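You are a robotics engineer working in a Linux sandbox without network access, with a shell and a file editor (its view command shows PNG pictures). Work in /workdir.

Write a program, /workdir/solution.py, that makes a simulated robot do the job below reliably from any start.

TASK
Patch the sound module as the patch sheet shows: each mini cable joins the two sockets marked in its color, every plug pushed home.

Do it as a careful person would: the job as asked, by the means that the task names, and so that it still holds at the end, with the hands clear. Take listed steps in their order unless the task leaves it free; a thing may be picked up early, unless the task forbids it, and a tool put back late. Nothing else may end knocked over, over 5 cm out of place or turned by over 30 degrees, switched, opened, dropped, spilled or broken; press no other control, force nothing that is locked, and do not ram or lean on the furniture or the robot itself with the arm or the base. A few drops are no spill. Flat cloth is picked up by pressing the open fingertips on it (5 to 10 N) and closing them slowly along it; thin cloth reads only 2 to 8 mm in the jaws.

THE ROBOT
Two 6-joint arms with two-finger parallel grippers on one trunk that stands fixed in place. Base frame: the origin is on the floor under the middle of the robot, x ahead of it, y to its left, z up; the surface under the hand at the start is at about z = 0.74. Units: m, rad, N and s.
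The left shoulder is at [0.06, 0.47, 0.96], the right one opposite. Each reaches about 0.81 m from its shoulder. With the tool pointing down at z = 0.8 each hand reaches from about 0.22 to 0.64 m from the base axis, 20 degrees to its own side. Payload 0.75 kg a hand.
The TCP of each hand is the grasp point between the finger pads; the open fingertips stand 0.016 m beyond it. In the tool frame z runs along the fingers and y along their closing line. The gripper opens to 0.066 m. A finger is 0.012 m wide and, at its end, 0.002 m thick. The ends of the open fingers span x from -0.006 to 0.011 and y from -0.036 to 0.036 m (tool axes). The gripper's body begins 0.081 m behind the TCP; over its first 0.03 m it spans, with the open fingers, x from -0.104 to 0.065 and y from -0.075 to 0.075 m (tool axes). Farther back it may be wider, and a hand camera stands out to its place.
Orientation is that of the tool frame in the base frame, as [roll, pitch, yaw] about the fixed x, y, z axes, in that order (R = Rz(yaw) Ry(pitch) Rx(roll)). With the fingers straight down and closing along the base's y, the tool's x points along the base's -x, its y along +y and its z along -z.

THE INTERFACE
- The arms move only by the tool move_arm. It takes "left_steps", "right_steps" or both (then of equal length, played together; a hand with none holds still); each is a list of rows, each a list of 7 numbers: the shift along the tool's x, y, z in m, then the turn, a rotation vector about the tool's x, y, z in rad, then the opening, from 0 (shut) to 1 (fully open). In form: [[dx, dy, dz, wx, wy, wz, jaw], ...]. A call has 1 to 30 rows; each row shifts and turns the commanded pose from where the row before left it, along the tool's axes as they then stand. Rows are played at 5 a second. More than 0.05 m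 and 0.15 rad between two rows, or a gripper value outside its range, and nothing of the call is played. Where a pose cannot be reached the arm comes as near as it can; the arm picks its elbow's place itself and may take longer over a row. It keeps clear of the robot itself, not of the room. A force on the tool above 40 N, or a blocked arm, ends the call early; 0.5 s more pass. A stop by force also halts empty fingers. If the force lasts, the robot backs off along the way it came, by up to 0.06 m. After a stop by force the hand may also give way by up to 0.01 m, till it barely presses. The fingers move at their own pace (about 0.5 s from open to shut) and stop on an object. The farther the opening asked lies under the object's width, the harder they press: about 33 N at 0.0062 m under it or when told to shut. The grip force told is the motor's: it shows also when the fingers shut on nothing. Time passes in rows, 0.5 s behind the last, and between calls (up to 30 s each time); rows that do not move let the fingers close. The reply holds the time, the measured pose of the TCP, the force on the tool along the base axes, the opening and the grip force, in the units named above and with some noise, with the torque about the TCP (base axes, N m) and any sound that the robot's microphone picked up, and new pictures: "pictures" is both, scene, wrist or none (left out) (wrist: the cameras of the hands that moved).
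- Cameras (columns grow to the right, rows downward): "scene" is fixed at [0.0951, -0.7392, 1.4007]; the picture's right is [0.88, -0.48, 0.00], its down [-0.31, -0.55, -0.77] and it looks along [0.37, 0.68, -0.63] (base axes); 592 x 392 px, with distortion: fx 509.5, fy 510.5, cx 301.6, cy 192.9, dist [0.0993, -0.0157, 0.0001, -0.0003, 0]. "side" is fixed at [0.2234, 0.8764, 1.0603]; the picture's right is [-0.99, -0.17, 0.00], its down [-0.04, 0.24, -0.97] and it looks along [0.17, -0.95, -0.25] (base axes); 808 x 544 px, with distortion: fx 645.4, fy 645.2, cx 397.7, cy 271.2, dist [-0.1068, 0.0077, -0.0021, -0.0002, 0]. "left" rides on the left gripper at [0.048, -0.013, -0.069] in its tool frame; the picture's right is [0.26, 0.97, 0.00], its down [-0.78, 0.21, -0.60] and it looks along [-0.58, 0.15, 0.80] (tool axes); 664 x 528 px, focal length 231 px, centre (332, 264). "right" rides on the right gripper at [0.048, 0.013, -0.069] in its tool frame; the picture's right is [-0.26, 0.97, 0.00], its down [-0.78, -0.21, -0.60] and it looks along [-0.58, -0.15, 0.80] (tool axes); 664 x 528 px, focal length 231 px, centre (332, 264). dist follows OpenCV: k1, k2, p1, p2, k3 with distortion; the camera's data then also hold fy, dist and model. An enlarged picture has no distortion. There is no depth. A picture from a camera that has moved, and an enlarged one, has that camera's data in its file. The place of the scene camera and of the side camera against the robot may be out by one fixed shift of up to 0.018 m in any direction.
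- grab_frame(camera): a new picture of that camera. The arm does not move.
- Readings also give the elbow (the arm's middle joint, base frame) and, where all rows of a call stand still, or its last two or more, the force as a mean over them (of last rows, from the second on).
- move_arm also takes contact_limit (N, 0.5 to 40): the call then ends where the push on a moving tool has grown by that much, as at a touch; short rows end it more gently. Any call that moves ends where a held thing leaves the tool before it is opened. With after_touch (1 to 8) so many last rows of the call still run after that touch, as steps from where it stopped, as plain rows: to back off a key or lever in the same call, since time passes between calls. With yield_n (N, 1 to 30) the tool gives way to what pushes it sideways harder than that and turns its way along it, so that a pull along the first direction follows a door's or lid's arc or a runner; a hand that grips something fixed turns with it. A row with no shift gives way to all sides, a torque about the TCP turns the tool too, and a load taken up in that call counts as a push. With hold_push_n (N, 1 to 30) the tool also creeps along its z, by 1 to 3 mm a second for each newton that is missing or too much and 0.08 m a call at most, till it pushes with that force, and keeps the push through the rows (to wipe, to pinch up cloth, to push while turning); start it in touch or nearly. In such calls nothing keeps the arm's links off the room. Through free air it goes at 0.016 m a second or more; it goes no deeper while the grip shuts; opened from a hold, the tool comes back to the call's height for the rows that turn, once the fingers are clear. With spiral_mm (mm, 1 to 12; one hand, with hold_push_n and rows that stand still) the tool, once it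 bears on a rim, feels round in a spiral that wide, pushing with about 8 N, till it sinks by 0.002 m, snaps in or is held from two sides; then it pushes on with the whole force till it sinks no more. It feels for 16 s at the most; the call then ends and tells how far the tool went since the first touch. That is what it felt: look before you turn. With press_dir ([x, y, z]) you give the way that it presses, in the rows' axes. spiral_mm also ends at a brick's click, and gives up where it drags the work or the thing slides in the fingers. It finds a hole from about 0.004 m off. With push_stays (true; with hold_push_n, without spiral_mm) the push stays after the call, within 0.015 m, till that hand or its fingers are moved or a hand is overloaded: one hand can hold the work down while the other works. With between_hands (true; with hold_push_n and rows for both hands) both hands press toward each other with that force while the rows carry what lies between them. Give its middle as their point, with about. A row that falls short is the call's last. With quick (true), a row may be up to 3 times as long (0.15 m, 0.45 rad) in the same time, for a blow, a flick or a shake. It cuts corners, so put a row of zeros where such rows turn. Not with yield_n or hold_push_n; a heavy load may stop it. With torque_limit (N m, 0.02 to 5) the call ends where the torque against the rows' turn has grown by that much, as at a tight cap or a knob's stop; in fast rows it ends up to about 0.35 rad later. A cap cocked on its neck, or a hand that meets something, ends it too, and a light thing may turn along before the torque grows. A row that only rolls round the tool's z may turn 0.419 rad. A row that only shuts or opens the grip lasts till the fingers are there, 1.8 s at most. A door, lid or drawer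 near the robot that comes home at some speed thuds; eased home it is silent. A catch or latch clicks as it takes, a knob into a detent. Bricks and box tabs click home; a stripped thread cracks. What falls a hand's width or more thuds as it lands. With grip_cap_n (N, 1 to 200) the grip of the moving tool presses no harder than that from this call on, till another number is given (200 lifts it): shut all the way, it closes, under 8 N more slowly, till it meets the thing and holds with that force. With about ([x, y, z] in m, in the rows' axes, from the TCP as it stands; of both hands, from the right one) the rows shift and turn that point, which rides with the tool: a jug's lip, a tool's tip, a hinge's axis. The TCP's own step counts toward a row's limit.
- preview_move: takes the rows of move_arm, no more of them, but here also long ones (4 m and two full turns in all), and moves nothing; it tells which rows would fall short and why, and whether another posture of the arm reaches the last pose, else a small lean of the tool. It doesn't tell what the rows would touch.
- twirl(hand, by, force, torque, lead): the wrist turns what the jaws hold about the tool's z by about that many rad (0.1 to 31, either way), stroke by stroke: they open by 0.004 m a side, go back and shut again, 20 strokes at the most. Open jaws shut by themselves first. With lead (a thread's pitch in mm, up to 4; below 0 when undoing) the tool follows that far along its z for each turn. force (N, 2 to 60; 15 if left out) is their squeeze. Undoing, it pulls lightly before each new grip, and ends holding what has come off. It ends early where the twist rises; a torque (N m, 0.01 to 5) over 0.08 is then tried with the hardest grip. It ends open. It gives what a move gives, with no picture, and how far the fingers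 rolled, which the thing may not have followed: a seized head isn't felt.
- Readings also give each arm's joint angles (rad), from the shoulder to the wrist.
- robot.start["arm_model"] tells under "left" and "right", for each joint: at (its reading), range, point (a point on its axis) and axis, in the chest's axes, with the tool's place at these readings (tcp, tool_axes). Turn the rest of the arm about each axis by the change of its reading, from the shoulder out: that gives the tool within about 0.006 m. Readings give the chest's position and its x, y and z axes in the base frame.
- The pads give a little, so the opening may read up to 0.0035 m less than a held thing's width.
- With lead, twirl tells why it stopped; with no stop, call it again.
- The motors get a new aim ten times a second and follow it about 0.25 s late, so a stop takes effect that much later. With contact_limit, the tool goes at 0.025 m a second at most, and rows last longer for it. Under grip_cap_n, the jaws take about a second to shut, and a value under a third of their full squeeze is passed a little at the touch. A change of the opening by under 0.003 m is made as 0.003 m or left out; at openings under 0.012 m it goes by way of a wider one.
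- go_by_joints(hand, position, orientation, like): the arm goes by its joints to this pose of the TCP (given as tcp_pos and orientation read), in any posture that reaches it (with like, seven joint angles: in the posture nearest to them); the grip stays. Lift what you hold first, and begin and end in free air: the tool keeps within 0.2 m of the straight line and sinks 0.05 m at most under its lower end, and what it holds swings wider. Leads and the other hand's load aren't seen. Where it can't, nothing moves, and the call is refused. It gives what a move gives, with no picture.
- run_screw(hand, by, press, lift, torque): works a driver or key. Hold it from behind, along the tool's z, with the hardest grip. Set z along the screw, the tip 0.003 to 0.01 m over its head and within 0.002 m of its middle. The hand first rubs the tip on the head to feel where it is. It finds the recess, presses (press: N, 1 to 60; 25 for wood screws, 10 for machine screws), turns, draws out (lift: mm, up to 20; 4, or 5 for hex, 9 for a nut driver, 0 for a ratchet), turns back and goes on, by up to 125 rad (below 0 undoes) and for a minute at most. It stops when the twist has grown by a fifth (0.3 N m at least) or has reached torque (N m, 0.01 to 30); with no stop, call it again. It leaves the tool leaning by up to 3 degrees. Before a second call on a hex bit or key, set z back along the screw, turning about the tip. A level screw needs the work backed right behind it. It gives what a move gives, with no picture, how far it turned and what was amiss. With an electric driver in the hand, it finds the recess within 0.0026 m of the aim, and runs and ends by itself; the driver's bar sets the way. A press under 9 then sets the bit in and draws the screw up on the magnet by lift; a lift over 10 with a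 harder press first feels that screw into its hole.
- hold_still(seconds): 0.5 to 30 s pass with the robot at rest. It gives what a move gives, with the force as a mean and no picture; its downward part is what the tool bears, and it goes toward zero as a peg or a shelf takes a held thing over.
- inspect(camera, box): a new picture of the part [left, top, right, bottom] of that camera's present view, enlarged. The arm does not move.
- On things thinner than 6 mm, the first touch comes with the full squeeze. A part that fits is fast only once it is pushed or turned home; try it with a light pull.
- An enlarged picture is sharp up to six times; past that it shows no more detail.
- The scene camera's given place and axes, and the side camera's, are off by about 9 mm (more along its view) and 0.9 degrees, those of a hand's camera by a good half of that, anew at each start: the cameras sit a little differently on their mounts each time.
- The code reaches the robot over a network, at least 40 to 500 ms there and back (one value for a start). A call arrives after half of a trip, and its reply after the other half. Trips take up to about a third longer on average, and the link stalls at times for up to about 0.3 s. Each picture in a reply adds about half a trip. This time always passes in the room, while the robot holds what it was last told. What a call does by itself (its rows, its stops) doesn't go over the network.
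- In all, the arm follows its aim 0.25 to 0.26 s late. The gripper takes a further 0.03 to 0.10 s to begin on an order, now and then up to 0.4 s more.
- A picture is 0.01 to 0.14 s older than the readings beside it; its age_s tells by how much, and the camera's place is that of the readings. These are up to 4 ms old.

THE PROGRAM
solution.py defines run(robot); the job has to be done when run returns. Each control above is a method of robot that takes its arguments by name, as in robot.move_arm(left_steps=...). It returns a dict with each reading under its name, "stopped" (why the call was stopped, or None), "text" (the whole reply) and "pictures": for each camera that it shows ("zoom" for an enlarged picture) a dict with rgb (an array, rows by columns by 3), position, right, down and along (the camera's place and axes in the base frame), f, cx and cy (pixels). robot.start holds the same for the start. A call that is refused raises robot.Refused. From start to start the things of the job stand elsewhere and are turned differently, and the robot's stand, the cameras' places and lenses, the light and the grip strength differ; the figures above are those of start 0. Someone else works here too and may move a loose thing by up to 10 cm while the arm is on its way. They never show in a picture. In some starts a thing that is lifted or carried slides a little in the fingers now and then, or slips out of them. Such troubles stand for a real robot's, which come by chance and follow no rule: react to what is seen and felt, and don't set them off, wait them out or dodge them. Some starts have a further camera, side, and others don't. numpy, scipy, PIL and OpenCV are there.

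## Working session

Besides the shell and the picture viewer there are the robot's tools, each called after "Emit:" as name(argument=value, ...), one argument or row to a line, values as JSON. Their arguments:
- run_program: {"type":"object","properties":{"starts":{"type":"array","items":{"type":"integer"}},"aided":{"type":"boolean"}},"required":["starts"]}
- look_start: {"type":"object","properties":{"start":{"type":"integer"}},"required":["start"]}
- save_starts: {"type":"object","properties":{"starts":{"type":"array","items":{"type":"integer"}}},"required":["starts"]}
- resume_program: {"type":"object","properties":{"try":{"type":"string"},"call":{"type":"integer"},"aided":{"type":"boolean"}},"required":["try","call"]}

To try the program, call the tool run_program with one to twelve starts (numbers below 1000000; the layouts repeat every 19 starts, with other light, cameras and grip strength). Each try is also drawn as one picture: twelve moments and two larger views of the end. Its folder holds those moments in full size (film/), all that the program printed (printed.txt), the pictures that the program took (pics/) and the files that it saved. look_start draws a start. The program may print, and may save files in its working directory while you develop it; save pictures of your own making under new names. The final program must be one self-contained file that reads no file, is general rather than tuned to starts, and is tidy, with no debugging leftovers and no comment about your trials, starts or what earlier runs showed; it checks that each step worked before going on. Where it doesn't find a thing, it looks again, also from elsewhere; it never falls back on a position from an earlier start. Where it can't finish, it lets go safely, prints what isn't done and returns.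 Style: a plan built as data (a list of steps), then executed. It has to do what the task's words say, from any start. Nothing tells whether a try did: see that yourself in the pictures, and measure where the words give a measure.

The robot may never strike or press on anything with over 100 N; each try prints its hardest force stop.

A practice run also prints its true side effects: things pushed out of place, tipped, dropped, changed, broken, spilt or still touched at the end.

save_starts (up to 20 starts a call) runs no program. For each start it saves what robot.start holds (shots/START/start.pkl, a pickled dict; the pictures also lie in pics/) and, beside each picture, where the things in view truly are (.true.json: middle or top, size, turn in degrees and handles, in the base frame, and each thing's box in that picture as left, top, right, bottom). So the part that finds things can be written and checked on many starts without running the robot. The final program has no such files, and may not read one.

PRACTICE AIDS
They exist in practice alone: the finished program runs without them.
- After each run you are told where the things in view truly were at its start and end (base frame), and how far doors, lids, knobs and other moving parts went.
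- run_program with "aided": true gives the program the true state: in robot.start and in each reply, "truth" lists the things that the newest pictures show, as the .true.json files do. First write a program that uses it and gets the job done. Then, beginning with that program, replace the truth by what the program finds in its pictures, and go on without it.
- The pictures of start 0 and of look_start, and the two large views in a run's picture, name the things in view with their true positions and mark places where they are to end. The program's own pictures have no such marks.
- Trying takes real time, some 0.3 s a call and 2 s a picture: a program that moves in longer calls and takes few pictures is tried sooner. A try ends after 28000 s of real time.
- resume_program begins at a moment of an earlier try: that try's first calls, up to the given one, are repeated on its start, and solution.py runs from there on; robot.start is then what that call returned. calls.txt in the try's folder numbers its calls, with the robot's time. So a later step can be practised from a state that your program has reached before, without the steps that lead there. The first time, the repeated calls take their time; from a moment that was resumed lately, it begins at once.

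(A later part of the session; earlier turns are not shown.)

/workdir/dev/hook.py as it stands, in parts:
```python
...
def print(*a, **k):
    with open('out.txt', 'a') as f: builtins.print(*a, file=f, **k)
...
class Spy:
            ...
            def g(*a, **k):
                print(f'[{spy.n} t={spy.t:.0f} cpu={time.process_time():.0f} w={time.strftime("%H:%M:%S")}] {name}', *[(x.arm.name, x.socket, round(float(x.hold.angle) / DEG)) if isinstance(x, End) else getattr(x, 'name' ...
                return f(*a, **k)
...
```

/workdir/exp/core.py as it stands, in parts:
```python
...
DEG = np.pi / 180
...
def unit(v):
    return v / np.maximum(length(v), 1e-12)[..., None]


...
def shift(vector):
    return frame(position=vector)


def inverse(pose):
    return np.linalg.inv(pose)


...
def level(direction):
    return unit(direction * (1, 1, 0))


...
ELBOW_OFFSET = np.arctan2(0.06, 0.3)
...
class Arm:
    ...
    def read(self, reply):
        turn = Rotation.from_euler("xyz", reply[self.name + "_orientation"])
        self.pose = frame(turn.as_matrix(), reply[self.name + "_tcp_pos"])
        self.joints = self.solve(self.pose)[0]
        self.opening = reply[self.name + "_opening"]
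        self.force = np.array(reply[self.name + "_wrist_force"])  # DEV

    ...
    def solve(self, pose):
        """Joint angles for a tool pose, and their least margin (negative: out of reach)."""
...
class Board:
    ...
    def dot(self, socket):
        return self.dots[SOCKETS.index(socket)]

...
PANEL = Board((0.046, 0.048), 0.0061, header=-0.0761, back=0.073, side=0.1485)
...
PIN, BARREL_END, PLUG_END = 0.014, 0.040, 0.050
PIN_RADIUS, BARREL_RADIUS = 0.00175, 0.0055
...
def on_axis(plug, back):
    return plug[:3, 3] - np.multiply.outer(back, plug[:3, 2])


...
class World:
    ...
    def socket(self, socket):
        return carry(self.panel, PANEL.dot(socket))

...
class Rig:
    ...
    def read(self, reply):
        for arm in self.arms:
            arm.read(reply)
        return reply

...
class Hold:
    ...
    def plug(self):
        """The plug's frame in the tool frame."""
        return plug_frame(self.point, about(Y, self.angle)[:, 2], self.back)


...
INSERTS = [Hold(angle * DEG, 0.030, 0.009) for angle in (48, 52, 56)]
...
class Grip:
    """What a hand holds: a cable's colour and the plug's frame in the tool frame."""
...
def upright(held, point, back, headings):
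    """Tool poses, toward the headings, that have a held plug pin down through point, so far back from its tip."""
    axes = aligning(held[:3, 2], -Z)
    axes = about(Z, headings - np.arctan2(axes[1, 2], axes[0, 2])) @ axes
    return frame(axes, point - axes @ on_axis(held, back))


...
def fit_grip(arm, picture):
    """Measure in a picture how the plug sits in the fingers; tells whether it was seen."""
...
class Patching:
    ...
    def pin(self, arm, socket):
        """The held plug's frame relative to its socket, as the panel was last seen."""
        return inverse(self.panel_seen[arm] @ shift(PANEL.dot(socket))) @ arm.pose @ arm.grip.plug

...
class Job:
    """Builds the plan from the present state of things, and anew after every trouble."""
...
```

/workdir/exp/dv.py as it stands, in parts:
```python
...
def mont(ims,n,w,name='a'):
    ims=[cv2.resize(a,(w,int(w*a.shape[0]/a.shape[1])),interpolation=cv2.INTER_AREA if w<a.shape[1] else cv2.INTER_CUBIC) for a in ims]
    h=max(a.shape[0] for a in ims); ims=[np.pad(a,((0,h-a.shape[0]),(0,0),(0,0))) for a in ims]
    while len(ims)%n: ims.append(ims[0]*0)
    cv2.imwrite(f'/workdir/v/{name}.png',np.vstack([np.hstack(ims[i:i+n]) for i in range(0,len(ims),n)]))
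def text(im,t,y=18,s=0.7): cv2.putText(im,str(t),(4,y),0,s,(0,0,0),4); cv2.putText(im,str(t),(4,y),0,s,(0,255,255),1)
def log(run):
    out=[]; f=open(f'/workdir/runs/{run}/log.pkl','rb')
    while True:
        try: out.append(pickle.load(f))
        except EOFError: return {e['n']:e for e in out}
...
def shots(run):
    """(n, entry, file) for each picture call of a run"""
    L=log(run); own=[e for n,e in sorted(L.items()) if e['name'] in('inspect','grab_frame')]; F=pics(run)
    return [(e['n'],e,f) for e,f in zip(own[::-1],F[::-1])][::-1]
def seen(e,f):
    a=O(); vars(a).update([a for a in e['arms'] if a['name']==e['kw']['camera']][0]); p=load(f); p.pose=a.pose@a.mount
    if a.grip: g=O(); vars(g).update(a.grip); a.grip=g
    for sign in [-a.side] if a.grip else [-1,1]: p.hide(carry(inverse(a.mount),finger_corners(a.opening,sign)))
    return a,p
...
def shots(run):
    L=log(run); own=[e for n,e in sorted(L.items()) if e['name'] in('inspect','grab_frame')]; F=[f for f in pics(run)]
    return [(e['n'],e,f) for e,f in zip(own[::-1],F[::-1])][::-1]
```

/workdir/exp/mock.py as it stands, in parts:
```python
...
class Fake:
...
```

View /workdir/start0/pics/000_scene.png

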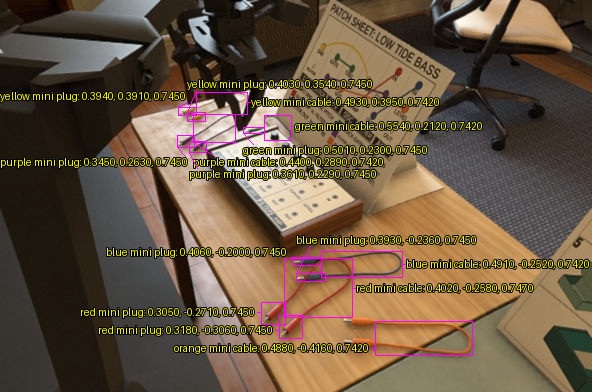

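```bash
cd /workdir && cat exp/dv.py exp/t37.py exp/t24.py exp/lg.sh; cat exp/mock.py
```

```text
import sys; sys.path.insert(0,'/workdir/exp')
from core import *; import json,glob,pickle,time
np.set_printoptions(precision=4, suppress=True, linewidth=170)
def data(f):
    d=json.load(open(f[:-4]+'.json')); d['rgb']=cv2.imread(f)[:,:,::-1].copy(); return d
def load(f): return Picture(data(f))
def pics(run): return [f for f in sorted(glob.glob(f'/workdir/runs/{run}/pics/*.png')) if '/000_' not in f]
def dots(im,U,col=(0,255,0),r=1):
    for u in np.reshape(U,(-1,2)):
        if abs(u).max()<3000: cv2.circle(im,tuple(np.round(u*8).astype(int)),int(8*r),col,-1,cv2.LINE_AA,3)
def mont(ims,n,w,name='a'):
    ims=[cv2.resize(a,(w,int(w*a.shape[0]/a.shape[1])),interpolation=cv2.INTER_AREA if w<a.shape[1] else cv2.INTER_CUBIC) for a in ims]
    h=max(a.shape[0] for a in ims); ims=[np.pad(a,((0,h-a.shape[0]),(0,0),(0,0))) for a in ims]
    while len(ims)%n: ims.append(ims[0]*0)
    cv2.imwrite(f'/workdir/v/{name}.png',np.vstack([np.hstack(ims[i:i+n]) for i in range(0,len(ims),n)]))
def text(im,t,y=18,s=0.7): cv2.putText(im,str(t),(4,y),0,s,(0,0,0),4); cv2.putText(im,str(t),(4,y),0,s,(0,255,255),1)
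def log(run):
    out=[]; f=open(f'/workdir/runs/{run}/log.pkl','rb')
    while True:
        try: out.append(pickle.load(f))
        except EOFError: return {e['n']:e for e in out}
def drawplug(im,p,plug,col=(0,255,0),r=1.5):
    dots(im,p.pixel(plug_outline(plug)[0]),col,r); dots(im,p.pixel(plug[:3,3]),(255,255,0),2)
class O: pass
def shots(run):
    """(n, entry, file) for each picture call of a run"""
    L=log(run); own=[e for n,e in sorted(L.items()) if e['name'] in('inspect','grab_frame')]; F=pics(run)
    return [(e['n'],e,f) for e,f in zip(own[::-1],F[::-1])][::-1]
def seen(e,f):
    a=O(); vars(a).update([a for a in e['arms'] if a['name']==e['kw']['camera']][0]); p=load(f); p.pose=a.pose@a.mount
    if a.grip: g=O(); vars(g).update(a.grip); a.grip=g
    for sign in [-a.side] if a.grip else [-1,1]: p.hide(carry(inverse(a.mount),finger_corners(a.opening,sign)))
    return a,p
def ang(g): return np.degrees(np.arctan2(g[:2,2],g[2,2])).round(1)
def shots(run):
    L=log(run); own=[e for n,e in sorted(L.items()) if e['name'] in('inspect','grab_frame')]; F=[f for f in pics(run)]
    return [(e['n'],e,f) for e,f in zip(own[::-1],F[::-1])][::-1]
from dv import *
import mock
def job_at(run,n):
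    L=log(run); e=L[n]; r=O(); r.start=pickle.load(open(f'/workdir/runs/{run}/start.pkl','rb')); job=Job(r)
    vars(job.world).update(e['world']); job.patching.order=e['order']; job.patching.panel_seen={a:e['panel_seen'][a.name] for a in job.arms if a.name in e['panel_seen']}
    for a,v in zip(job.arms,e['arms']):
        vars(a).update(v)
        if a.grip: g=Grip(None,None); vars(g).update(a.grip); a.grip=g
    return job
if __name__=='__main__':
  for run,ns in (('028_start7',(58,75,90,105)),('028_start5',(40,55,74,157))):
    for n in ns:
        job=job_at(run,n); P=job.patching; W=job.world
        for end in P.share_out(W.wiring['green'])[1:]:
            g=end.arm.grip; poses,c=P.seats(end.arm,end.socket,g.plug); k=c.argmin(); q,m=end.arm.solve(stations(poses[k]))
            print(run,n,W.panel[:3,3],round(float(end.hold.angle)/DEG),end.cost.round(1),ang(g.plug),round(g.misfit(),2),c[k].round(1),-110+5*k,m.round(2),q[0].round(2),W.gaps(end.arm,q,.02).min(0).round(3))
  for n,L in mock.LAY.items() if isinstance(mock.LAY,dict) else enumerate(mock.LAY): print(n,L['panel'][:2,3].round(3),end='; ')
from dv import *
import mock
LAY=mock.LAY; C=list(mock.WIRING)
for n in [0,1,5,8,9,11,12,14,15,18]:
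    r=mock.Fake(n); job=Job(r); W=job.world; W.panel=LAY[n]['panel']; W.sheet=LAY[n]['sheet']; W.wiring=mock.WIRING; P=job.patching
    @functools.cache
    def cost(c,before):
        W.entered={s:b for b in before for s in W.wiring[b]}
        return [min(P.seats(a,s,h.plug())[1].min()+6*(h.angle-INSERTS[0].angle) for h in INSERTS[::2]) for a,s in zip(job.arms,sorted(W.wiring[c],key=lambda s:s[::-1]))]
    def tot(o): return np.array([cost(c,frozenset(o[:i])) for i,c in enumerate(o)]).ravel()
    O=sorted(itertools.permutations(C),key=lambda o:(tot(o)**2).sum())
    print(n,'now',tot(C).round(1))
    for o in O[:1]: print('   ',''.join(c[0] for c in o),tot(o).round(1))
    for o in ['gybrpo','gyborp','gybrop','bgyrpo','gyrbpo']:
        oo=[[c for c in C if c[0]==k][0] for k in o]; print('       ',o,tot(oo).max().round(1),end='')
    print()
#!/bin/bash
cut -c1-${W:-130} /workdir/runs/$1/out.txt | sed -E 's/ cpu=[0-9]+ w=[0-9:]+//; s/ +/ /g' | grep -v -E "^ (${X:-zzz}|option|aim|feel)" 
import sys; sys.path.insert(0,'/workdir/exp')
import core, pickle, time, traceback, numpy as np
from core import *
np.set_printoptions(precision=3, suppress=True, linewidth=190)
LAY=pickle.load(open('/workdir/exp/lay.pkl','rb'))
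WIRING={'green':[(1,1),(1,2)],'yellow':[(1,0),(1,3)],'red':[(0,3),(2,4)],'purple':[(0,1),(1,4)],'blue':[(0,4),(2,5)],'orange':[(0,2),(1,5)]}
V='-v' in sys.argv; BAND='-b' in sys.argv
core.print=(lambda *a,**k: print(*a)) if V else (lambda *a,**k: print('    !',*a) if not str(a[0]).startswith(' ') else None)
class Fake:
    class Refused(Exception): pass
    def __init__(s,n):
        s.start=pickle.load(open(f'/workdir/shots/{n}/start.pkl','rb')); s.arms=[Arm(h,s.start) for h in HANDS]
        s.cmd={a.name:a.pose.copy() for a in s.arms}; s.t=0; s.job=None; s.worst={}; s.step=''; s.times={}; s.info=None; s.band=None; s.needs={}
    def tick(s,dt): s.t+=dt; s.times[s.step.split()[0]]=s.times.get(s.step.split()[0],0)+dt
    def reply(s,text=''):
        r=dict(text=text,stopped=None,time=s.t)
        for a in s.arms:
            T=a.links(a.joints)[0]
            r.update({a.name+'_tcp_pos':T[:3,3],a.name+'_orientation':Rotation.from_matrix(T[:3,:3]).as_euler('xyz'),a.name+'_opening':a.opening,a.name+'_wrist_force':[0,0,0]})
        return r
    def note(s,k,v):
        if v<s.worst.get(k,(9,))[0]: s.worst[k]=(round(float(v),3),s.step,s.info)
    def move_arm(s,**kw):
        n=max(len(kw.get(a.name+'_steps',[])) for a in s.arms); assert 1<=n<=30,n
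        pressing=sys._getframe(2).f_code.co_name=='press'
        for i in range(n):
            for a in s.arms:
                if a.name+'_steps' in kw:
                    row=np.array(kw[a.name+'_steps'][i]); assert length(row[:3])<=.05 and length(row[3:6])<=.15 and 0<=row[6]<=1,(row,s.step)
                    s.cmd[a.name]=s.cmd[a.name]@frame(rotation(row[3:6]),row[:3]); q,m=a.solve(s.cmd[a.name])
                    a.joints=np.clip(a.joints,q-a.play(q),q+a.play(q)); a.opening=row[6]*.066 or .0095
                    s.info=(a.name,[sys._getframe(k).f_code.co_name for k in (2,3,4)],i,n,q.round(2).tolist()); s.note('margin',m)
                    if not pressing and s.job.world.panel is not None:
                        g=s.job.world.gaps(a,a.joints)
                        if 'pick' not in s.step: s.note('table',g[0])
                        s.note('deck',g[1:4].min()); s.note('module',g[4:6].min())
                        if len(g)>7: s.note('plugs',g[6:-1].min() if a.opening<.02 else 1)
                        if len(g)>6: s.note('sheet',g[-1])
            s.note('arms',gap_between(s.arms,[a.joints for a in s.arms]))
            s.band_step()
        s.tick(n/5+0.8)
        return s.reply('snap' if pressing and n==7 else '')
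    def band_step(s):
        J=s.job; G=[a.grip for a in J.arms]; col=[g.colour for g in G if g]
        if not col or not BAND: s.band=None; return
        plugs=[]
        for a,g in zip(s.arms,G):
            if g: plugs.append(a.links(a.joints)[0]@g.plug)
            else:
                k=[k for k in J.world.seated if J.world.entered[k]==col[0]]
                if not k: s.band=None; return
                plugs.append(plug_frame(J.world.socket(k[0]),-Z,PIN))
        E=np.array([on_axis(p,PLUG_END+.012) for p in plugs]); S=[a.spheres(a.joints) for a in s.arms]
        C=np.vstack([c for c,r in S]); R=np.hstack([r for c,r in S])+.001
        if s.band is None: s.band=np.linspace(E[0],E[1],40); s.prev=(E,C)
        E0,C0=s.prev; n=int(max(abs(C-C0).max(),abs(E-E0).max())/.002)+2; B=s.band
        for f in np.linspace(0,1,n+1)[1:]:
            c=C0+(C-C0)*f; B[[0,-1]]=E0+(E-E0)*f
            for it in range(3):
                for _ in range(2): B[1:-1]=(B[:-2]+B[2:]+B[1:-1])/3
                d=B[1:-1,None]-c; l=length(d); B[1:-1]+=(d/l[...,None]*(R-l).clip(0)[...,None]).sum(1)
            w=np.r_[0,np.cumsum(length(np.diff(B,axis=0)))]; B=np.transpose([np.interp(np.linspace(0,w[-1],40),w,x) for x in B.T])
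        s.band=B; s.prev=(E,C); need=w[-1]+.024; s.needs.setdefault(s.step,[]).append(round(need*1000))
        if not (s.info[1][1]=='straight' and s.info[1][2]=='take_hanging'): s.note('-need',-need)
    def grab_frame(s,camera): pass
    def hold_still(s,seconds): s.tick(seconds+.3); return s.reply()
class Pic:
    def __init__(s,pose): s.pose=pose
    def likeness(s,c): return np.zeros((8,8),np.float32)
    def pixel(s,p): return p[...,:2]*0
def trial(n,seed=0):
    rng=np.random.default_rng(n+100*seed); L=LAY[n]; robot=Fake(n); job=robot.job=Job(robot)
    def look(arm,target=None,size=0):
        robot.tick(.4)
        if target is not None:
            px=arm.lens.pixel(carry(inverse(arm.pose@arm.mount),target)); robot.note('view',min(px.min(),(arm.lens.size-px).min())/1000)
        return Pic(arm.pose@arm.mount)
    job.rig.look=look
    PANEL.find=lambda p,g,s,m=(): inverse(p.pose)@L['panel']; PANEL.last=(0,0,0); core.find_mount=lambda p,m,o: m
    def read_sheet():
        guess=frame(about(Y,-SHEET_SLOPE),job.world.panel[:3,3]+(0.22,0,0.135)); job.world.sheet=guess@shift(0.04*Z)
        arm=sorted(job.arms,key=lambda arm:-arm.side*guess[1,3])[0]; other=job.rig.other(arm)
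        job.rig.route({arm:job.survey.view(arm,guess[:3,3],0.36,60*DEG),other:other.home}); job.world.sheet=L['sheet']; job.world.wiring=WIRING
    job.survey.read_sheet=read_sheet
    lying={c:[plug_frame(np.array(p),about(Z,np.radians(y-90))[:,0],0.025) for p,y in v.items()] for c,v in L['plugs'].items()}
    for c in WIRING: lying.setdefault(c,[plug_frame(np.array([.38,-.4,.745]),-X,.025)])
    hang={}
    def plugs_in(picture,colour,plane,spread,*a):
        holders=[a for a in job.arms if a.grip]
        if 'draw_out' in robot.step or 'push_home' in robot.step: return [plug_frame(job.world.socket(k),-Z,PIN) for k in WIRING[colour]]
        if holders:
            if 0 not in hang or length(hang[0][:3,2]-plane[:3,0])>1e-3: hang[0]=plug_frame(plane[:3,3]+rng.normal(size=3)*(.025,.025,.005)*(1 if spread>.05 else .4),unit(-Z+rng.normal(size=3)*.12),PLUG_MIDDLE)
            return [hang[0]]
        return [p for p in lying[colour] if length(on_axis(p,PLUG_MIDDLE)[:2]-plane[:2,3])<spread+.01]
    core.plugs_in=plugs_in
    def fit_grip(arm,picture):
        g=arm.grip
        if not hasattr(g,'seen'): g.seen=1; g.sightings=[0]; g.plug=plug_frame(on_axis(g.plug,.033),unit(g.plug[:3,2]+(.03,0,-.03)+rng.normal(size=3)*(.03,.1,.03)),.033+rng.normal()*.0015)
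        return True
    core.fit_grip=fit_grip
    t0=time.process_time()
    def named(step):
        def f(*a):
            robot.step=f"{step.action.__name__} {step.subject} "+' '.join(f'{e.arm.name[0]}{e.socket}{round(float(e.hold.angle)/DEG)}' for e in a[:1] if isinstance(e,End))
            if V: print(robot.step)
            step.action(*a)
        return step._replace(action=f)
    while plan:=job.plan(): job.perform([named(s) for s in plan])
    robot.step='finish'; job.finish()
    print(n,'seated',len(job.world.seated),'t',round(robot.t),'cpu',round(time.process_time()-t0),dict(job.troubles),''.join(c[0] for c in job.patching.order))
    lim=dict(margin=-.03,table=.005,deck=.01,module=.001,plugs=.003,sheet=.01,arms=.02,view=.03); lim["-need"]=-.28
    print('    ',{k:v for k,v in robot.worst.items() if v[0]<lim[k]})
    if V: print(*[f'{k} {v[::2]}' for k,v in robot.needs.items() if max(v)>275],sep='\n')
    return robot
Arm.give=lambda s,f: np.zeros(6)
if __name__=='__main__':
    for n in [int(a) for a in sys.argv[1:] if a.isdigit()] or range(19):
        try: r=trial(n)
        except Exception: print(n,traceback.format_exc(limit=-3))
    print({k:round(v) for k,v in r.times.items()})
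```

```bash
cd /workdir && ls runs | tail -30 | tr '\n' ' '; W=150 X="home|option|aim|feel|try|pin|grip|panel" bash exp/lg.sh 028 | head -150
```

```text
022_start9 023_start0 023_start1 023_start2 023_start3 024_start0 024_start1 024_start2 024_start3 025_start0 025_start1 025_start2 025_start3 026_start0 026_start1 026_start2 026_start3 027_start3 028_start0 028_start1 028_start10 028_start11 028_start12 028_start17 028_start18 028_start2 028_start3 028_start5 028_start7 028_start9 cut: /workdir/runs/028/out.txt: No such file or directory
```

```bash
cd /workdir && cat > exp/t38.py <<'E'
from dv import *
import core; core.print=lambda *a,**k:None
# depth by the axis constraint, around pushes
for run in sorted(glob.glob('/workdir/runs/028_*'))+sorted(glob.glob('/workdir/runs/026_*')):
    run=os.path.basename(run) if (os:=__import__('os')) else 0
    L=log(run); S=shots(run)
    for n,e,f in S:
        if e['name']!='inspect': continue
        a0=[a for a in e['arms'] if a['name']==e['kw']['camera']][0]
        if not a0['grip'] or not a0['grip'].get('socket') or n+1 not in L: continue
        prev=L[n-1]; nxt=L[n+1]
        ps=nxt['panel_seen']
        if not isinstance(ps,dict): continue
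        a,p=seen(e,f); g=Grip(None,None); vars(g).update(vars(a.grip)); g.sightings=[]; a.grip=g
        old=g.plug.copy(); ok=fit_grip(a,p)
        T=inverse(ps[a.name]@shift(PANEL.dot(g.socket)))@a.pose; pin=T@g.plug; eye=(T@a.mount)[:3,3]
        h=level(pin[:3,3]-eye); s=np.cross(Z,h)
        def corrected(pin):
            ax=pin[:3,2]; mid=on_axis(pin,.02); 
            # scale about the eye so the axis crosses z=-.002 at forward offset 0
            ks=np.linspace(.9,1.1,2001); P=eye+ks[:,None]*(mid-eye); cross=P+((-.003-P[:,2])/ax[2])[:,None]*ax
            k=abs(cross@h).argmin(); tip=P[k]+.02*ax*ks[k]
            return tip[2],ks[k],cross[k]@s
        z,k,lat=corrected(pin)
        print(run,n,'SNAP' if 'snap' in prev['text'] else 'next' if 'snap' in nxt['text'] else '    ',ok,'z',round(pin[2,3]*1e3,1),'f',round(pin[:3,3]@h*1e3,1),'-> z',round(z*1e3,1),'k',round(k,3),'lat',round(lat*1e3,1),'tilt',np.degrees([pin[:3,2]@h,pin[:3,2]@s]).round(1))
E
python3 exp/t38.py
```

```text
028_start0 159 next True z -3.9 f -2.6 -> z -5.0 k 1.029 lat -0.2 tilt [-8.6 -2.4]
028_start0 161 SNAP True z -15.1 f 3.3 -> z -14.2 k 0.972 lat -0.2 tilt [ 4.7 -0.2]
028_start0 164 next True z -3.7 f -0.8 -> z -4.1 k 1.008 lat -0.1 tilt [-8.3 -2.2]
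028_start0 166 SNAP True z -12.6 f -0.3 -> z -12.9 k 1.009 lat 0.3 tilt [ 2.3 -1.2]
028_start1 97 next True z -6.7 f 0.4 -> z -6.5 k 0.995 lat -0.0 tilt [-0.6 -2.4]
028_start1 99 SNAP True z -15.1 f 4.4 -> z -13.5 k 0.955 lat 0.1 tilt [ 3.  -0.8]
028_start1 102 next True z -4.2 f 0.8 -> z -3.5 k 0.988 lat -0.0 tilt [-14.4  -0.3]
028_start1 104 SNAP True z -15.0 f 7.1 -> z -12.0 k 0.939 lat -0.0 tilt [12.2 -0.4]
028_start12 174      True z -4.5 f -1.4 -> z -4.9 k 1.017 lat -0.1 tilt [-2.4 -3.8]
028_start12 176      True z -9.6 f 0.1 -> z -9.5 k 0.998 lat -0.1 tilt [-0.6 -2.6]
028_start12 178      True z -9.8 f 0.6 -> z -9.6 k 0.992 lat -0.1 tilt [ 0.1 -1.9]
028_start18 80      True z -3.6 f -1.4 -> z -4.3 k 1.016 lat -0.1 tilt [-7.4 -6.8]
028_start18 82      True z -9.5 f 2.0 -> z -8.8 k 0.981 lat 0.0 tilt [ 4.6 -0.9]
028_start18 84      True z -12.3 f 5.1 -> z -10.5 k 0.955 lat 0.0 tilt [ 9.6 -1. ]
028_start18 165 next True z -3.3 f -0.8 -> z -3.6 k 1.008 lat -0.1 tilt [-7.7 -5.3]
028_start18 167 SNAP True z -14.2 f 2.6 -> z -13.5 k 0.981 lat -0.1 tilt [ 5.  -0.3]
028_start18 170 next True z -3.5 f -3.5 -> z -4.6 k 1.041 lat -0.1 tilt [-13.7  -6.5]
028_start18 172 SNAP True z -14.0 f 1.6 -> z -13.7 k 0.99 lat -0.0 tilt [ 4.2 -1.5]
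028_start2 86 next True z -6.2 f -0.6 -> z -6.4 k 1.005 lat -0.1 tilt [-4.  -1.2]
028_start2 88 SNAP True z -15.2 f 6.9 -> z -12.6 k 0.94 lat -0.1 tilt [11.1 -0.5]
028_start2 91 next True z -6.8 f 0.9 -> z -6.4 k 0.988 lat -0.1 tilt [-3.5 -1.8]
028_start2 93 SNAP True z -13.3 f 2.1 -> z -12.9 k 0.986 lat -0.1 tilt [ 4.1 -0.2]
028_start3 88 next True z -4.2 f 0.5 -> z -4.0 k 0.994 lat -0.0 tilt [-2.6 -0.3]
028_start3 90 SNAP True z -14.8 f 1.9 -> z -14.0 k 0.982 lat -0.1 tilt [ 1.1 -0. ]
028_start3 93 next True z -4.8 f 1.4 -> z -4.3 k 0.985 lat -0.1 tilt [-3.   0.9]
028_start3 95 SNAP True z -14.1 f 6.1 -> z -12.6 k 0.957 lat -0.1 tilt [10.7  0.9]
028_start5 198 next True z -5.0 f 3.6 -> z -3.8 k 0.96 lat -0.1 tilt [-1.4 -1.4]
028_start5 201      True z -13.7 f 11.1 -> z -11.4 k 0.914 lat -0.2 tilt [16.4 -0. ]
028_start5 204 next True z -7.9 f 1.4 -> z -7.2 k 0.986 lat 0.1 tilt [ 2.4 -1.3]
028_start5 206 SNAP True z -14.6 f 6.9 -> z -12.0 k 0.946 lat 0.1 tilt [13.2 -0.7]
026_start0 85 next True z -3.6 f 1.3 -> z -2.8 k 0.983 lat -0.0 tilt [ 6.2 -1. ]
026_start0 89      True z -3.9 f -0.9 -> z -4.3 k 1.009 lat 0.2 tilt [-10.5   0. ]
026_start0 91      True z -10.5 f 2.2 -> z -9.6 k 0.976 lat -0.1 tilt [2.  1.1]
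026_start0 266 next True z -4.7 f -0.5 -> z -5.1 k 1.007 lat 0.1 tilt [-0.5 -2.5]
026_start0 270 next True z -8.0 f 1.0 -> z -7.4 k 0.986 lat -0.1 tilt [-0.6 -0. ]
026_start1 137 next True z -5.3 f 2.9 -> z -3.1 k 0.963 lat -0.0 tilt [ 6.4 -4. ]
026_start1 141 next True z -4.2 f 0.3 -> z -4.0 k 0.996 lat -0.0 tilt [-2.2 -0.1]
026_start1 220 next True z -6.7 f -2.3 -> z -7.9 k 1.026 lat 0.3 tilt [-3.7  2.6]
026_start1 224 next True z -5.5 f 0.5 -> z -5.2 k 0.995 lat 0.3 tilt [ 2.  -0.4]
026_start1 304 next True z -5.6 f 4.0 -> z -2.9 k 0.949 lat -0.5 tilt [7.3 0.3]
026_start1 308 next True z -5.6 f 2.0 -> z -4.5 k 0.978 lat -0.2 tilt [4.5 2.7]
026_start1 403      True z -4.1 f 1.0 -> z -3.6 k 0.989 lat -0.3 tilt [ 7.4 -5. ]
026_start1 405      True z -8.6 f 0.5 -> z -8.5 k 0.998 lat -0.2 tilt [ 3.  -3.2]
026_start1 407      True z -8.8 f 0.6 -> z -8.6 k 0.996 lat -0.2 tilt [ 3.  -3.1]
026_start3 81 next True z -5.4 f 4.0 -> z -2.8 k 0.957 lat 0.2 tilt [ 3.  -0.9]
026_start3 85 next True z -7.6 f -0.2 -> z -7.7 k 1.001 lat -0.1 tilt [-0.7  2.5]
026_start3 197      True z -1.7 f -1.9 -> z -2.7 k 1.025 lat 0.5 tilt [-21.8   4.9]
026_start3 199      True z -0.8 f -3.3 -> z -2.1 k 1.05 lat 1.0 tilt [-29.4   8.2]
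026_start3 201      True z -2.5 f -1.5 -> z -3.0 k 1.019 lat 0.7 tilt [-25.7   8.1]
```

```bash
cd /workdir && cat > exp/t39.py <<'E'
from dv import *
import mock
LAY=mock.LAY
# reach of the far ends: q2 at the seat and under a 30 N push
for n in range(19):
    r=mock.Fake(n); job=Job(r); W=job.world; W.panel=LAY[n]['panel']; W.sheet=LAY[n]['sheet']; W.wiring=mock.WIRING; P=job.patching
    out=[]
    for c in W.wiring:
        for a,s in zip(job.arms,sorted(W.wiring[c],key=lambda s:s[::-1])):
            row=[]
            for h in INSERTS:
                poses=upright(h.plug(),W.socket(s),PIN,np.arange(-110,111,5)*DEG); q,m=a.solve(poses); k=np.argmin(q[:,1]+10*(q[:,4]<.25)+10*(q[:,2]<.3)); row.append((q[k,1],q[k,2]-ELBOW_OFFSET,q[k,4]))
            if row[0][0]>1.0: out.append(f"{a.name[0]}{s} "+' '.join(f'{x[0]:.2f}/{x[1]:.2f}/{x[2]:.2f}' for x in row))
    print(n,W.panel[:2,3].round(3),'; '.join(out))
E
python3 exp/t39.py
```

```text
0 [ 0.464 -0.002] 
1 [ 0.38  -0.106] l(0, 4) 1.02/0.77/0.32 1.01/0.83/0.25 1.02/0.86/0.28
2 [0.408 0.046] 
3 [0.527 0.034] 
4 [0.426 0.036] 
5 [0.511 0.092] r(1, 2) 1.17/0.47/0.47 1.13/0.58/0.32 1.14/0.62/0.33
6 [ 0.491 -0.01 ] 
7 [0.525 0.082] r(1, 2) 1.18/0.46/0.47 1.14/0.57/0.33 1.13/0.63/0.27
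8 [ 0.399 -0.103] l(0, 4) 1.02/0.78/0.31 1.01/0.84/0.26 1.02/0.87/0.29
9 [0.32  0.102] 
10 [0.433 0.103] 
11 [ 0.38  -0.025] 
12 [ 0.501 -0.102] l(0, 3) 1.01/0.81/0.30 1.00/0.85/0.28 1.00/0.89/0.27; l(0, 4) 1.20/0.40/0.50 1.16/0.53/0.35 1.15/0.60/0.28
13 [0.471 0.051] 
14 [ 0.488 -0.037] 
15 [0.386 0.054] 
16 [0.462 0.006] 
17 [0.423 0.116] r(1, 2) 1.01/0.80/0.30 1.00/0.85/0.26 1.01/0.88/0.29
18 [ 0.473 -0.049] 
```

```bash
cd /workdir && python3 - <<'E'
s=open('exp/t38.py').read()
s=s.replace("z,k,lat=corrected(pin)","""z,k,lat=corrected(pin)
        ax=pin[:3,2]; toward=unit(-h-(-h@ax)*ax); rim=on_axis(pin,PIN)+BARREL_RADIUS*toward
        k=(-BARREL_RADIUS-eye@h)/((rim-eye)@h); z=(eye+k*(rim-eye))[2]-PIN
        if 'snap' not in prev['text'] and z>-.008: continue""")
open('exp/t38.py','w').write(s)
E
python3 exp/t38.py
```

```text
028_start0 161 SNAP True z -15.1 f 3.3 -> z -15.0 k 0.973 lat -0.2 tilt [ 4.7 -0.2]
028_start0 166 SNAP True z -12.6 f -0.3 -> z -13.1 k 1.011 lat 0.3 tilt [ 2.3 -1.2]
028_start1 99 SNAP True z -15.1 f 4.4 -> z -14.4 k 0.954 lat 0.1 tilt [ 3.  -0.8]
028_start1 104 SNAP True z -15.0 f 7.1 -> z -14.4 k 0.944 lat -0.0 tilt [12.2 -0.4]
028_start12 176      True z -9.6 f 0.1 -> z -9.5 k 0.997 lat -0.1 tilt [-0.6 -2.6]
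028_start12 178      True z -9.8 f 0.6 -> z -9.8 k 0.992 lat -0.1 tilt [ 0.1 -1.9]
028_start18 82      True z -9.5 f 2.0 -> z -9.7 k 0.988 lat 0.0 tilt [ 4.6 -0.9]
028_start18 84      True z -12.3 f 5.1 -> z -12.5 k 0.964 lat 0.0 tilt [ 9.6 -1. ]
028_start18 167 SNAP True z -14.2 f 2.6 -> z -14.4 k 0.983 lat -0.1 tilt [ 5.  -0.3]
028_start18 172 SNAP True z -14.0 f 1.6 -> z -14.3 k 0.992 lat -0.0 tilt [ 4.2 -1.5]
028_start2 88 SNAP True z -15.2 f 6.9 -> z -14.8 k 0.943 lat -0.1 tilt [11.1 -0.5]
028_start2 93 SNAP True z -13.3 f 2.1 -> z -13.6 k 0.988 lat -0.1 tilt [ 4.1 -0.2]
028_start3 90 SNAP True z -14.8 f 1.9 -> z -14.4 k 0.981 lat -0.1 tilt [ 1.1 -0. ]
028_start3 95 SNAP True z -14.1 f 6.1 -> z -14.5 k 0.961 lat -0.1 tilt [10.7  0.9]
028_start5 201      True z -13.7 f 11.1 -> z -14.6 k 0.919 lat -0.2 tilt [16.4 -0. ]
028_start5 206 SNAP True z -14.6 f 6.9 -> z -14.5 k 0.952 lat 0.1 tilt [13.2 -0.7]
026_start0 91      True z -10.5 f 2.2 -> z -10.2 k 0.978 lat -0.1 tilt [2.  1.1]
026_start1 405      True z -8.6 f 0.5 -> z -9.1 k 1.003 lat -0.2 tilt [ 3.  -3.2]
026_start1 407      True z -8.8 f 0.6 -> z -9.2 k 1.002 lat -0.2 tilt [ 3.  -3.1]
```

```bash
cd /workdir && for s in 0 1 2 3 5 7 9 10 11 12 17 18; do echo "== $s"; W=150 X="try|pin|panel|wiggle|push|HEARD|hover|order|touch" bash exp/lg.sh 028_start$s | awk '/take_hanging/{buf=""; on=1} on{buf=buf"\n"$0} /^green:/{ if(on) print buf; on=0} /\] (hover|enter|pick)/{on=0}'; done | cut -c1-140
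```

```text
== 0

[36 t=45] take_hanging right
 approach -10 20 0.034 [ 1.28 0.09 1.6 -0.78 0.91 0.66] [0.4 0.02 0.973] [ 0. -0. -1.]
 approach 10 30 0.034 [ 1.11 0.27 1.29 -0.69 0.98 -0.05] [ 0.46 -0.014 1.026] [ 0.07 -0.29 -0.96]
 home [-59.2 1.3 45.8] 5.5 [-0.04 -0.32 -0.95] [-2.8 -6.2 -2.6]
 home [-15.5 -2. 10.1] 0.2 [-0.03 -0.33 -0.94] [-3.8 -7.3 -3. ]
 home [-15.9 -2.6 16.5] 5.9 [ 0.16 -0.35 -0.92] [-3.2 -7.1 -2.2]
 home [-17.1 -5.1 23.4] 0.0 [ 0.35 -0.37 -0.86] [3.7 7.3 2.4]
 not seen 0.025
green: the right hand pushes the green plug away
== 1
== 2
== 3
== 5

[90 t=121] take_hanging right
 stretched [0.004 0.005 0.226] 0.0104 [1. 0.1 2.4] [-0.2 -0.2 1.6]
 approach 20 -20 0.046 [ 0.61 0.35 1.54 1.15 0.81 -1.13] [0.448 0.026 0.955] [ 0.03 0.03 -1. ]
 home [-53.1 7.8 43. ] 3.0 [-0.01 -0.01 -1. ] [-4.6 -3.6 -0.4]
 home [-19.2 0.9 13. ] 5.3 [-0.02 -0.04 -1. ] [-4.8 -3.8 -0.5]
 home [ 1.9 -1.8 -1.2] 1.0 [-0.02 -0.06 -1. ] [-4.4 -4.6 0.2]
 shut 0.0084 [-0.3 -1.3 1. ]
 grip 0.93 [ 1.5 3.2 -28.7] [56.6 -3.6]
green: the plugs sit badly in the hands
== 7

[89 t=132] take_hanging right
 stretched [0.004 0.004 0.234] 0.0106 [0.8 1.8 3.1] [-1. 0.5 -1.1]
 approach 10 -20 0.036 [ 0.67 0.29 1.5 0.9 0.69 -0.8 ] [0.462 0.029 0.973] [ 0.09 0.07 -0.99]
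 home [-49.4 -3.2 58.8] 6.0 [ 0.1 0.17 -0.98] [0.3 0.5 1.7]
 home [-19.1 4.7 12.4] 8.9 [ 0.04 0.03 -1. ] [-0.3 -0.8 1.7]
 home [ 0.7 -1.6 -2.9] 2.2 [ 0.03 -0. -1. ] [-4.7 -4.1 0. ]
 shut 0.0096 [-2.8 -1.7 1.1]
 grip 0.97 [ 1.4 1.8 -28.5] [50.3 -7.6]
green: the plugs sit badly in the hands

[172 t=241] take_hanging right
 stretched [0.008 0.007 0.234] 0.0083 [0.1 1. 3.2] [-3.5 2.8 -4.1]
 approach 10 -20 0.038 [ 0.67 0.28 1.61 1.07 0.59 -1.03] [0.467 0.028 0.964] [ 0.17 0.11 -0.98]
 home [-52.1 12.9 58.3] 16.5 [ 0.03 -0.12 -0.99] [5.4 3.4 0.3]
 home [-13.7 -0.5 6. ] 9.9 [ 0.09 0.03 -1. ] [-4.8 -4.9 -0.4]
 home [-0.9 2.1 4.1] 0.3 [ 0.09 0.03 -1. ] [5.8 5.7 0.4]
 home [ 0.7 -0.6 1.9] 0.0 [ 0.09 0.02 -1. ] [0.2 0.9 2.4]
 shut 0.0096 [1. 1.1 1.8]
 grip 0.94 [ 0.9 0.7 -32.5] [51.1 -7.4]
green: the plugs sit badly in the hands
== 9

[26 t=41] take_hanging right
 approach -10 20 0.034 [ 1.46 -0.05 1.77 -0.81 0.91 0.72] [0.31 0.02 0.973] [ 0. -0. -1.]
 approach 20 20 0.032 [ 1.18 0.1 1.3 -0.26 1.08 -0.41] [0.336 0.006 1.057] [ 0.1 -0.3 -0.95]
 home [-46.1 2.5 51.7] 8.3 [ 0.09 -0.44 -0.89] [-1.7 -5.7 -3.7]
 not seen 0.025
 home [-42.4 7.6 46.5] 0.3 [ 0.17 -0.45 -0.88] [-2. -5.6 -3.1]
 home [-19.8 -29.1 12.3] 1.3 [ 0.13 -0.42 -0.9 ] [0.4 0.7 1.5]
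 not seen 0.025
 home [-21.1 -31.4 18.3] 0.0 [ 0.23 -0.47 -0.85] [-0.3 0.2 1.3]
 not seen 0.025
 home [-19.6 -34.3 18.7] 0.0 [ 0.35 -0.46 -0.82] [-3.8 -6.5 -4.3]
 not seen 0.025
green: the right hand pushes the green plug away
== 10

[41 t=50] take_hanging right
 approach -10 20 0.034 [ 1.35 0.03 1.68 -0.79 0.91 0.69] [0.363 0.02 0.973] [ 0. -0. -1.]
 approach 30 -20 0.039 [ 0.65 0.54 0.88 0.72 1.53 -0.58] [ 0.375 -0.002 0.994] [-0.13 -0.2 -0.97]
 not seen 0.045
 not seen 0.06
 not seen 0.11
green: the green plug is not where it was expected

[56 t=72] take_hanging right
 approach -10 10 0.072 [ 1.29 -0.1 2.32 -2.16 0.58 2.2 ] [0.363 0.02 0.973] [ 0. -0. -1.]
 not seen 0.07
 approach -30 0 0.068 [ 1.34 0.25 1.86 -1.79 0.96 1.96] [0.41 0.017 1.018] [ 0.18 -0.1 -0.98]
 home [-85. 16.3 -33.8] 5.1 [ 0.19 0.07 -0.98] [-1.4 -4.9 -0.2]
 not seen 0.025
 not seen 0.06
 not seen 0.11
green: the green plug is not where it was expected

[75 t=97] take_hanging right
 approach 10 -20 0.034 [ 0.68 0.03 1.68 0.79 0.91 -0.69] [0.363 0.02 0.973] [ 0. -0. -1.]
 approach 50 -20 0.041 [ 0.54 0.72 0.83 1.07 1.7 -1.01] [0.364 0.002 0.985] [-0.21 0.07 -0.98]
 home [-59.8 4.8 47.6] 7.4 [-0.36 -0.11 -0.93] [-8.7 -4.9 -2.5]
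 home [-16.2 -0.9 11.7] 2.2 [-0.35 -0.07 -0.94] [-8.5 -6.6 -2.4]
 home [ 0.8 1.2 -0.7] 9.8 [-0.29 -0.26 -0.92] [0.8 0.2 1.6]
green: the right hand cannot go straight there
== 11

[24 t=40] take_hanging right
 approach -10 20 0.034 [ 1.46 -0.05 1.77 -0.81 0.91 0.72] [0.31 0.02 0.973] [ 0. -0. -1.]
 not seen 0.07
 not seen 0.06
 not seen 0.11
 approach 0 20 0.034 [ 1.35 -0.14 1.54 -0.51 1. 0.21] [0.31 0.02 1.073] [ 0. -0. -1.]
 not seen 0.07
 not seen 0.06
 not seen 0.11
green: the green plug is not where it was expected

[43 t=68] take_hanging right
 approach 40 -20 0.034 [ 0.61 0.37 1.19 0.89 1.51 -1.06] [0.31 0.02 0.973] [ 0. -0. -1.]
 not seen 0.07
 not seen 0.06
green: the right hand cannot reach the hanging plug

[54 t=84] take_hanging right
 approach -20 0 0.07 [ 1.53 -0.11 2.32 -1.86 0.78 2.22] [0.31 0.02 0.973] [ 0. -0. -1.]
 not seen 0.07
 not seen 0.06
 not seen 0.11
 approach -50 10 0.072 [ 1.73 0.29 1.44 -1.32 1.51 1.54] [0.31 0.02 1.073] [ 0. -0. -1.]
 not seen 0.07
 not seen 0.06
 not seen 0.11
green: the green plug is not where it was expected
== 12

[50 t=74] take_hanging left
 stretched [ 0.011 -0. 0.228] 0.0106 [ 1.6 -1.8 5.7] [-2.5 -2.5 -6.1]
 not seen 0.045
 approach 30 30 0.037 [-0.94 0.31 1.35 0.56 0.67 -1.07] [0.521 0.003 1.002] [ 0.13 0.21 -0.97]
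 not seen 0.045
 home [-13.9 -30.7 75.1] 3.6 [ 0.17 0.14 -0.98] [ 0.3 -0.5 -2.9]
 not seen 0.025
 home [ -5.3 -34.9 25.4] 2.2 [ 0.1 -0. -0.99] [-2.3 5.3 -0.1]
 not seen 0.025
 home [ -2.9 -37.5 21.6] 0.1 [ 0.02 -0.15 -0.99] [-2.2 6.4 -0.8]
 not seen 0.025
 home [ -2.3 -37.8 21.1] 0.0 [ 0.02 -0.19 -0.98] [-1.4 6.4 0.4]
 not seen 0.025
green: the left hand pushes the green plug away
== 17
== 18
```

```bash
cd /workdir && cat exp/t10.py; python3 - <<'E'
import sys; sys.path.insert(0,'exp')
from dv import *
for r in ('028_start11','028_start10','028_start9'):
    print(r,[(n,e['kw']['camera'][0]) for n,e,f in shots(r)])
ims=[]
for r,ns in (('028_start11',(23,31,39,49,61)),('028_start10',(46,53,61,72))):
    S={n:f for n,e,f in shots(r)}
    for n in ns:
        k=min(S,key=lambda m:abs(m-n)); im=cv2.imread(S[k]); text(im,f'{r} {k}'); ims.append(im)
for r in ('028_start11',):
    F=sorted(glob.glob(f'/workdir/runs/{r}/film/*'))
    print(F)
    for f in F[4:7]: im=cv2.imread(f); text(im,f[-20:]); ims.append(im)
mont(ims,4,480)
E
```

```text
from dv import *
ims=[]
for arg in sys.argv[2:]:
    run,ns=arg.split(':'); S=shots(run)
    for n,e,f in S:
        if str(n) in ns.split(','):
            a,p=seen(e,f); im=cv2.imread(f); text(im,f'{run[-6:]} {n} {a.name}'); ims.append(im)
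k=int(sys.argv[1]); mont(ims,k,1860//k)
028_start11 [(2, 'l'), (3, 'r'), (5, 'r'), (7, 'l'), (8, 'r'), (10, 'l'), (12, 'l'), (14, 'l'), (16, 'l'), (24, 'l'), (27, 'r'), (29, 'r'), (31, 'r'), (34, 'r'), (36, 'r'), (38, 'r'), (41, 'l'), (46, 'r'), (48, 'r'), (50, 'r'), (52, 'l'), (58, 'r'), (60, 'r'), (62, 'r'), (65, 'r'), (67, 'r'), (69, 'r'), (72, 'l')]
028_start10 [(2, 'l'), (3, 'r'), (5, 'l'), (7, 'l'), (8, 'r'), (10, 'l'), (12, 'r'), (14, 'l'), (16, 'l'), (18, 'l'), (20, 'l'), (22, 'l'), (24, 'l'), (26, 'l'), (28, 'l'), (41, 'l'), (45, 'r'), (47, 'r'), (49, 'r'), (51, 'r'), (54, 'l'), (60, 'r'), (62, 'r'), (64, 'r'), (66, 'r'), (68, 'r'), (70, 'r'), (73, 'l'), (78, 'r'), (80, 'r'), (82, 'r'), (84, 'r'), (86, 'l')]
028_start9 [(2, 'l'), (3, 'r'), (5, 'l'), (7, 'l'), (8, 'r'), (10, 'l'), (12, 'l'), (14, 'l'), (16, 'l'), (18, 'l'), (26, 'l'), (29, 'r'), (31, 'r'), (33, 'r'), (35, 'r'), (37, 'r'), (39, 'r'), (41, 'r'), (43, 'r'), (45, 'r'), (47, 'r'), (49, 'r'), (51, 'l'), (56, 'r'), (58, 'r'), (60, 'r'), (62, 'r'), (64, 'r'), (66, 'r'), (68, 'r'), (71, 'r'), (74, 'r'), (77, 'r'), (79, 'r'), (81, 'r'), (83, 'r'), (86, 'r'), (89, 'l'), (92, 'l'), (94, 'l'), (96, 'l'), (98, 'l'), (100, 'l'), (102, 'l'), (105, 'l'), (107, 'l'), (108, 's'), (110, 'l'), (111, 'r'), (113, 'l'), (115, 'l'), (117, 'l'), (119, 'l'), (121, 'l'), (123, 'l'), (125, 'l'), (127, 'l'), (129, 'l'), (132, 'l'), (134, 'r'), (137, 'l'), (140, 'l'), (142, 'l'), (144, 'l'), (146, 'l'), (149, 'l'), (152, 'l'), (153, 's'), (155, 'l'), (156, 'r'), (158, 'l'), (160, 'l'), (162, 'l'), (164, 'l'), (166, 'l'), (168, 'l'), (170, 'l'), (172, 'l'), (174, 'l'), (176, 'l'), (178, 'l'), (180, 'l'), (182, 'l'), (186, 'l'), (188, 'r')]
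['/workdir/runs/028_start11/film/00_0s.png', '/workdir/runs/028_start11/film/01_20s.png', '/workdir/runs/028_start11/film/02_26s.png', '/workdir/runs/028_start11/film/03_40s.png', '/workdir/runs/028_start11/film/04_46s.png', '/workdir/runs/028_start11/film/05_60s.png', '/workdir/runs/028_start11/film/06_65s.png', '/workdir/runs/028_start11/film/07_80s.png', '/workdir/runs/028_start11/film/08_89s.png', '/workdir/runs/028_start11/film/09_104s.png', '/workdir/runs/028_start11/film/10_110s.png', '/workdir/runs/028_start11/film/11_116s.png']
```

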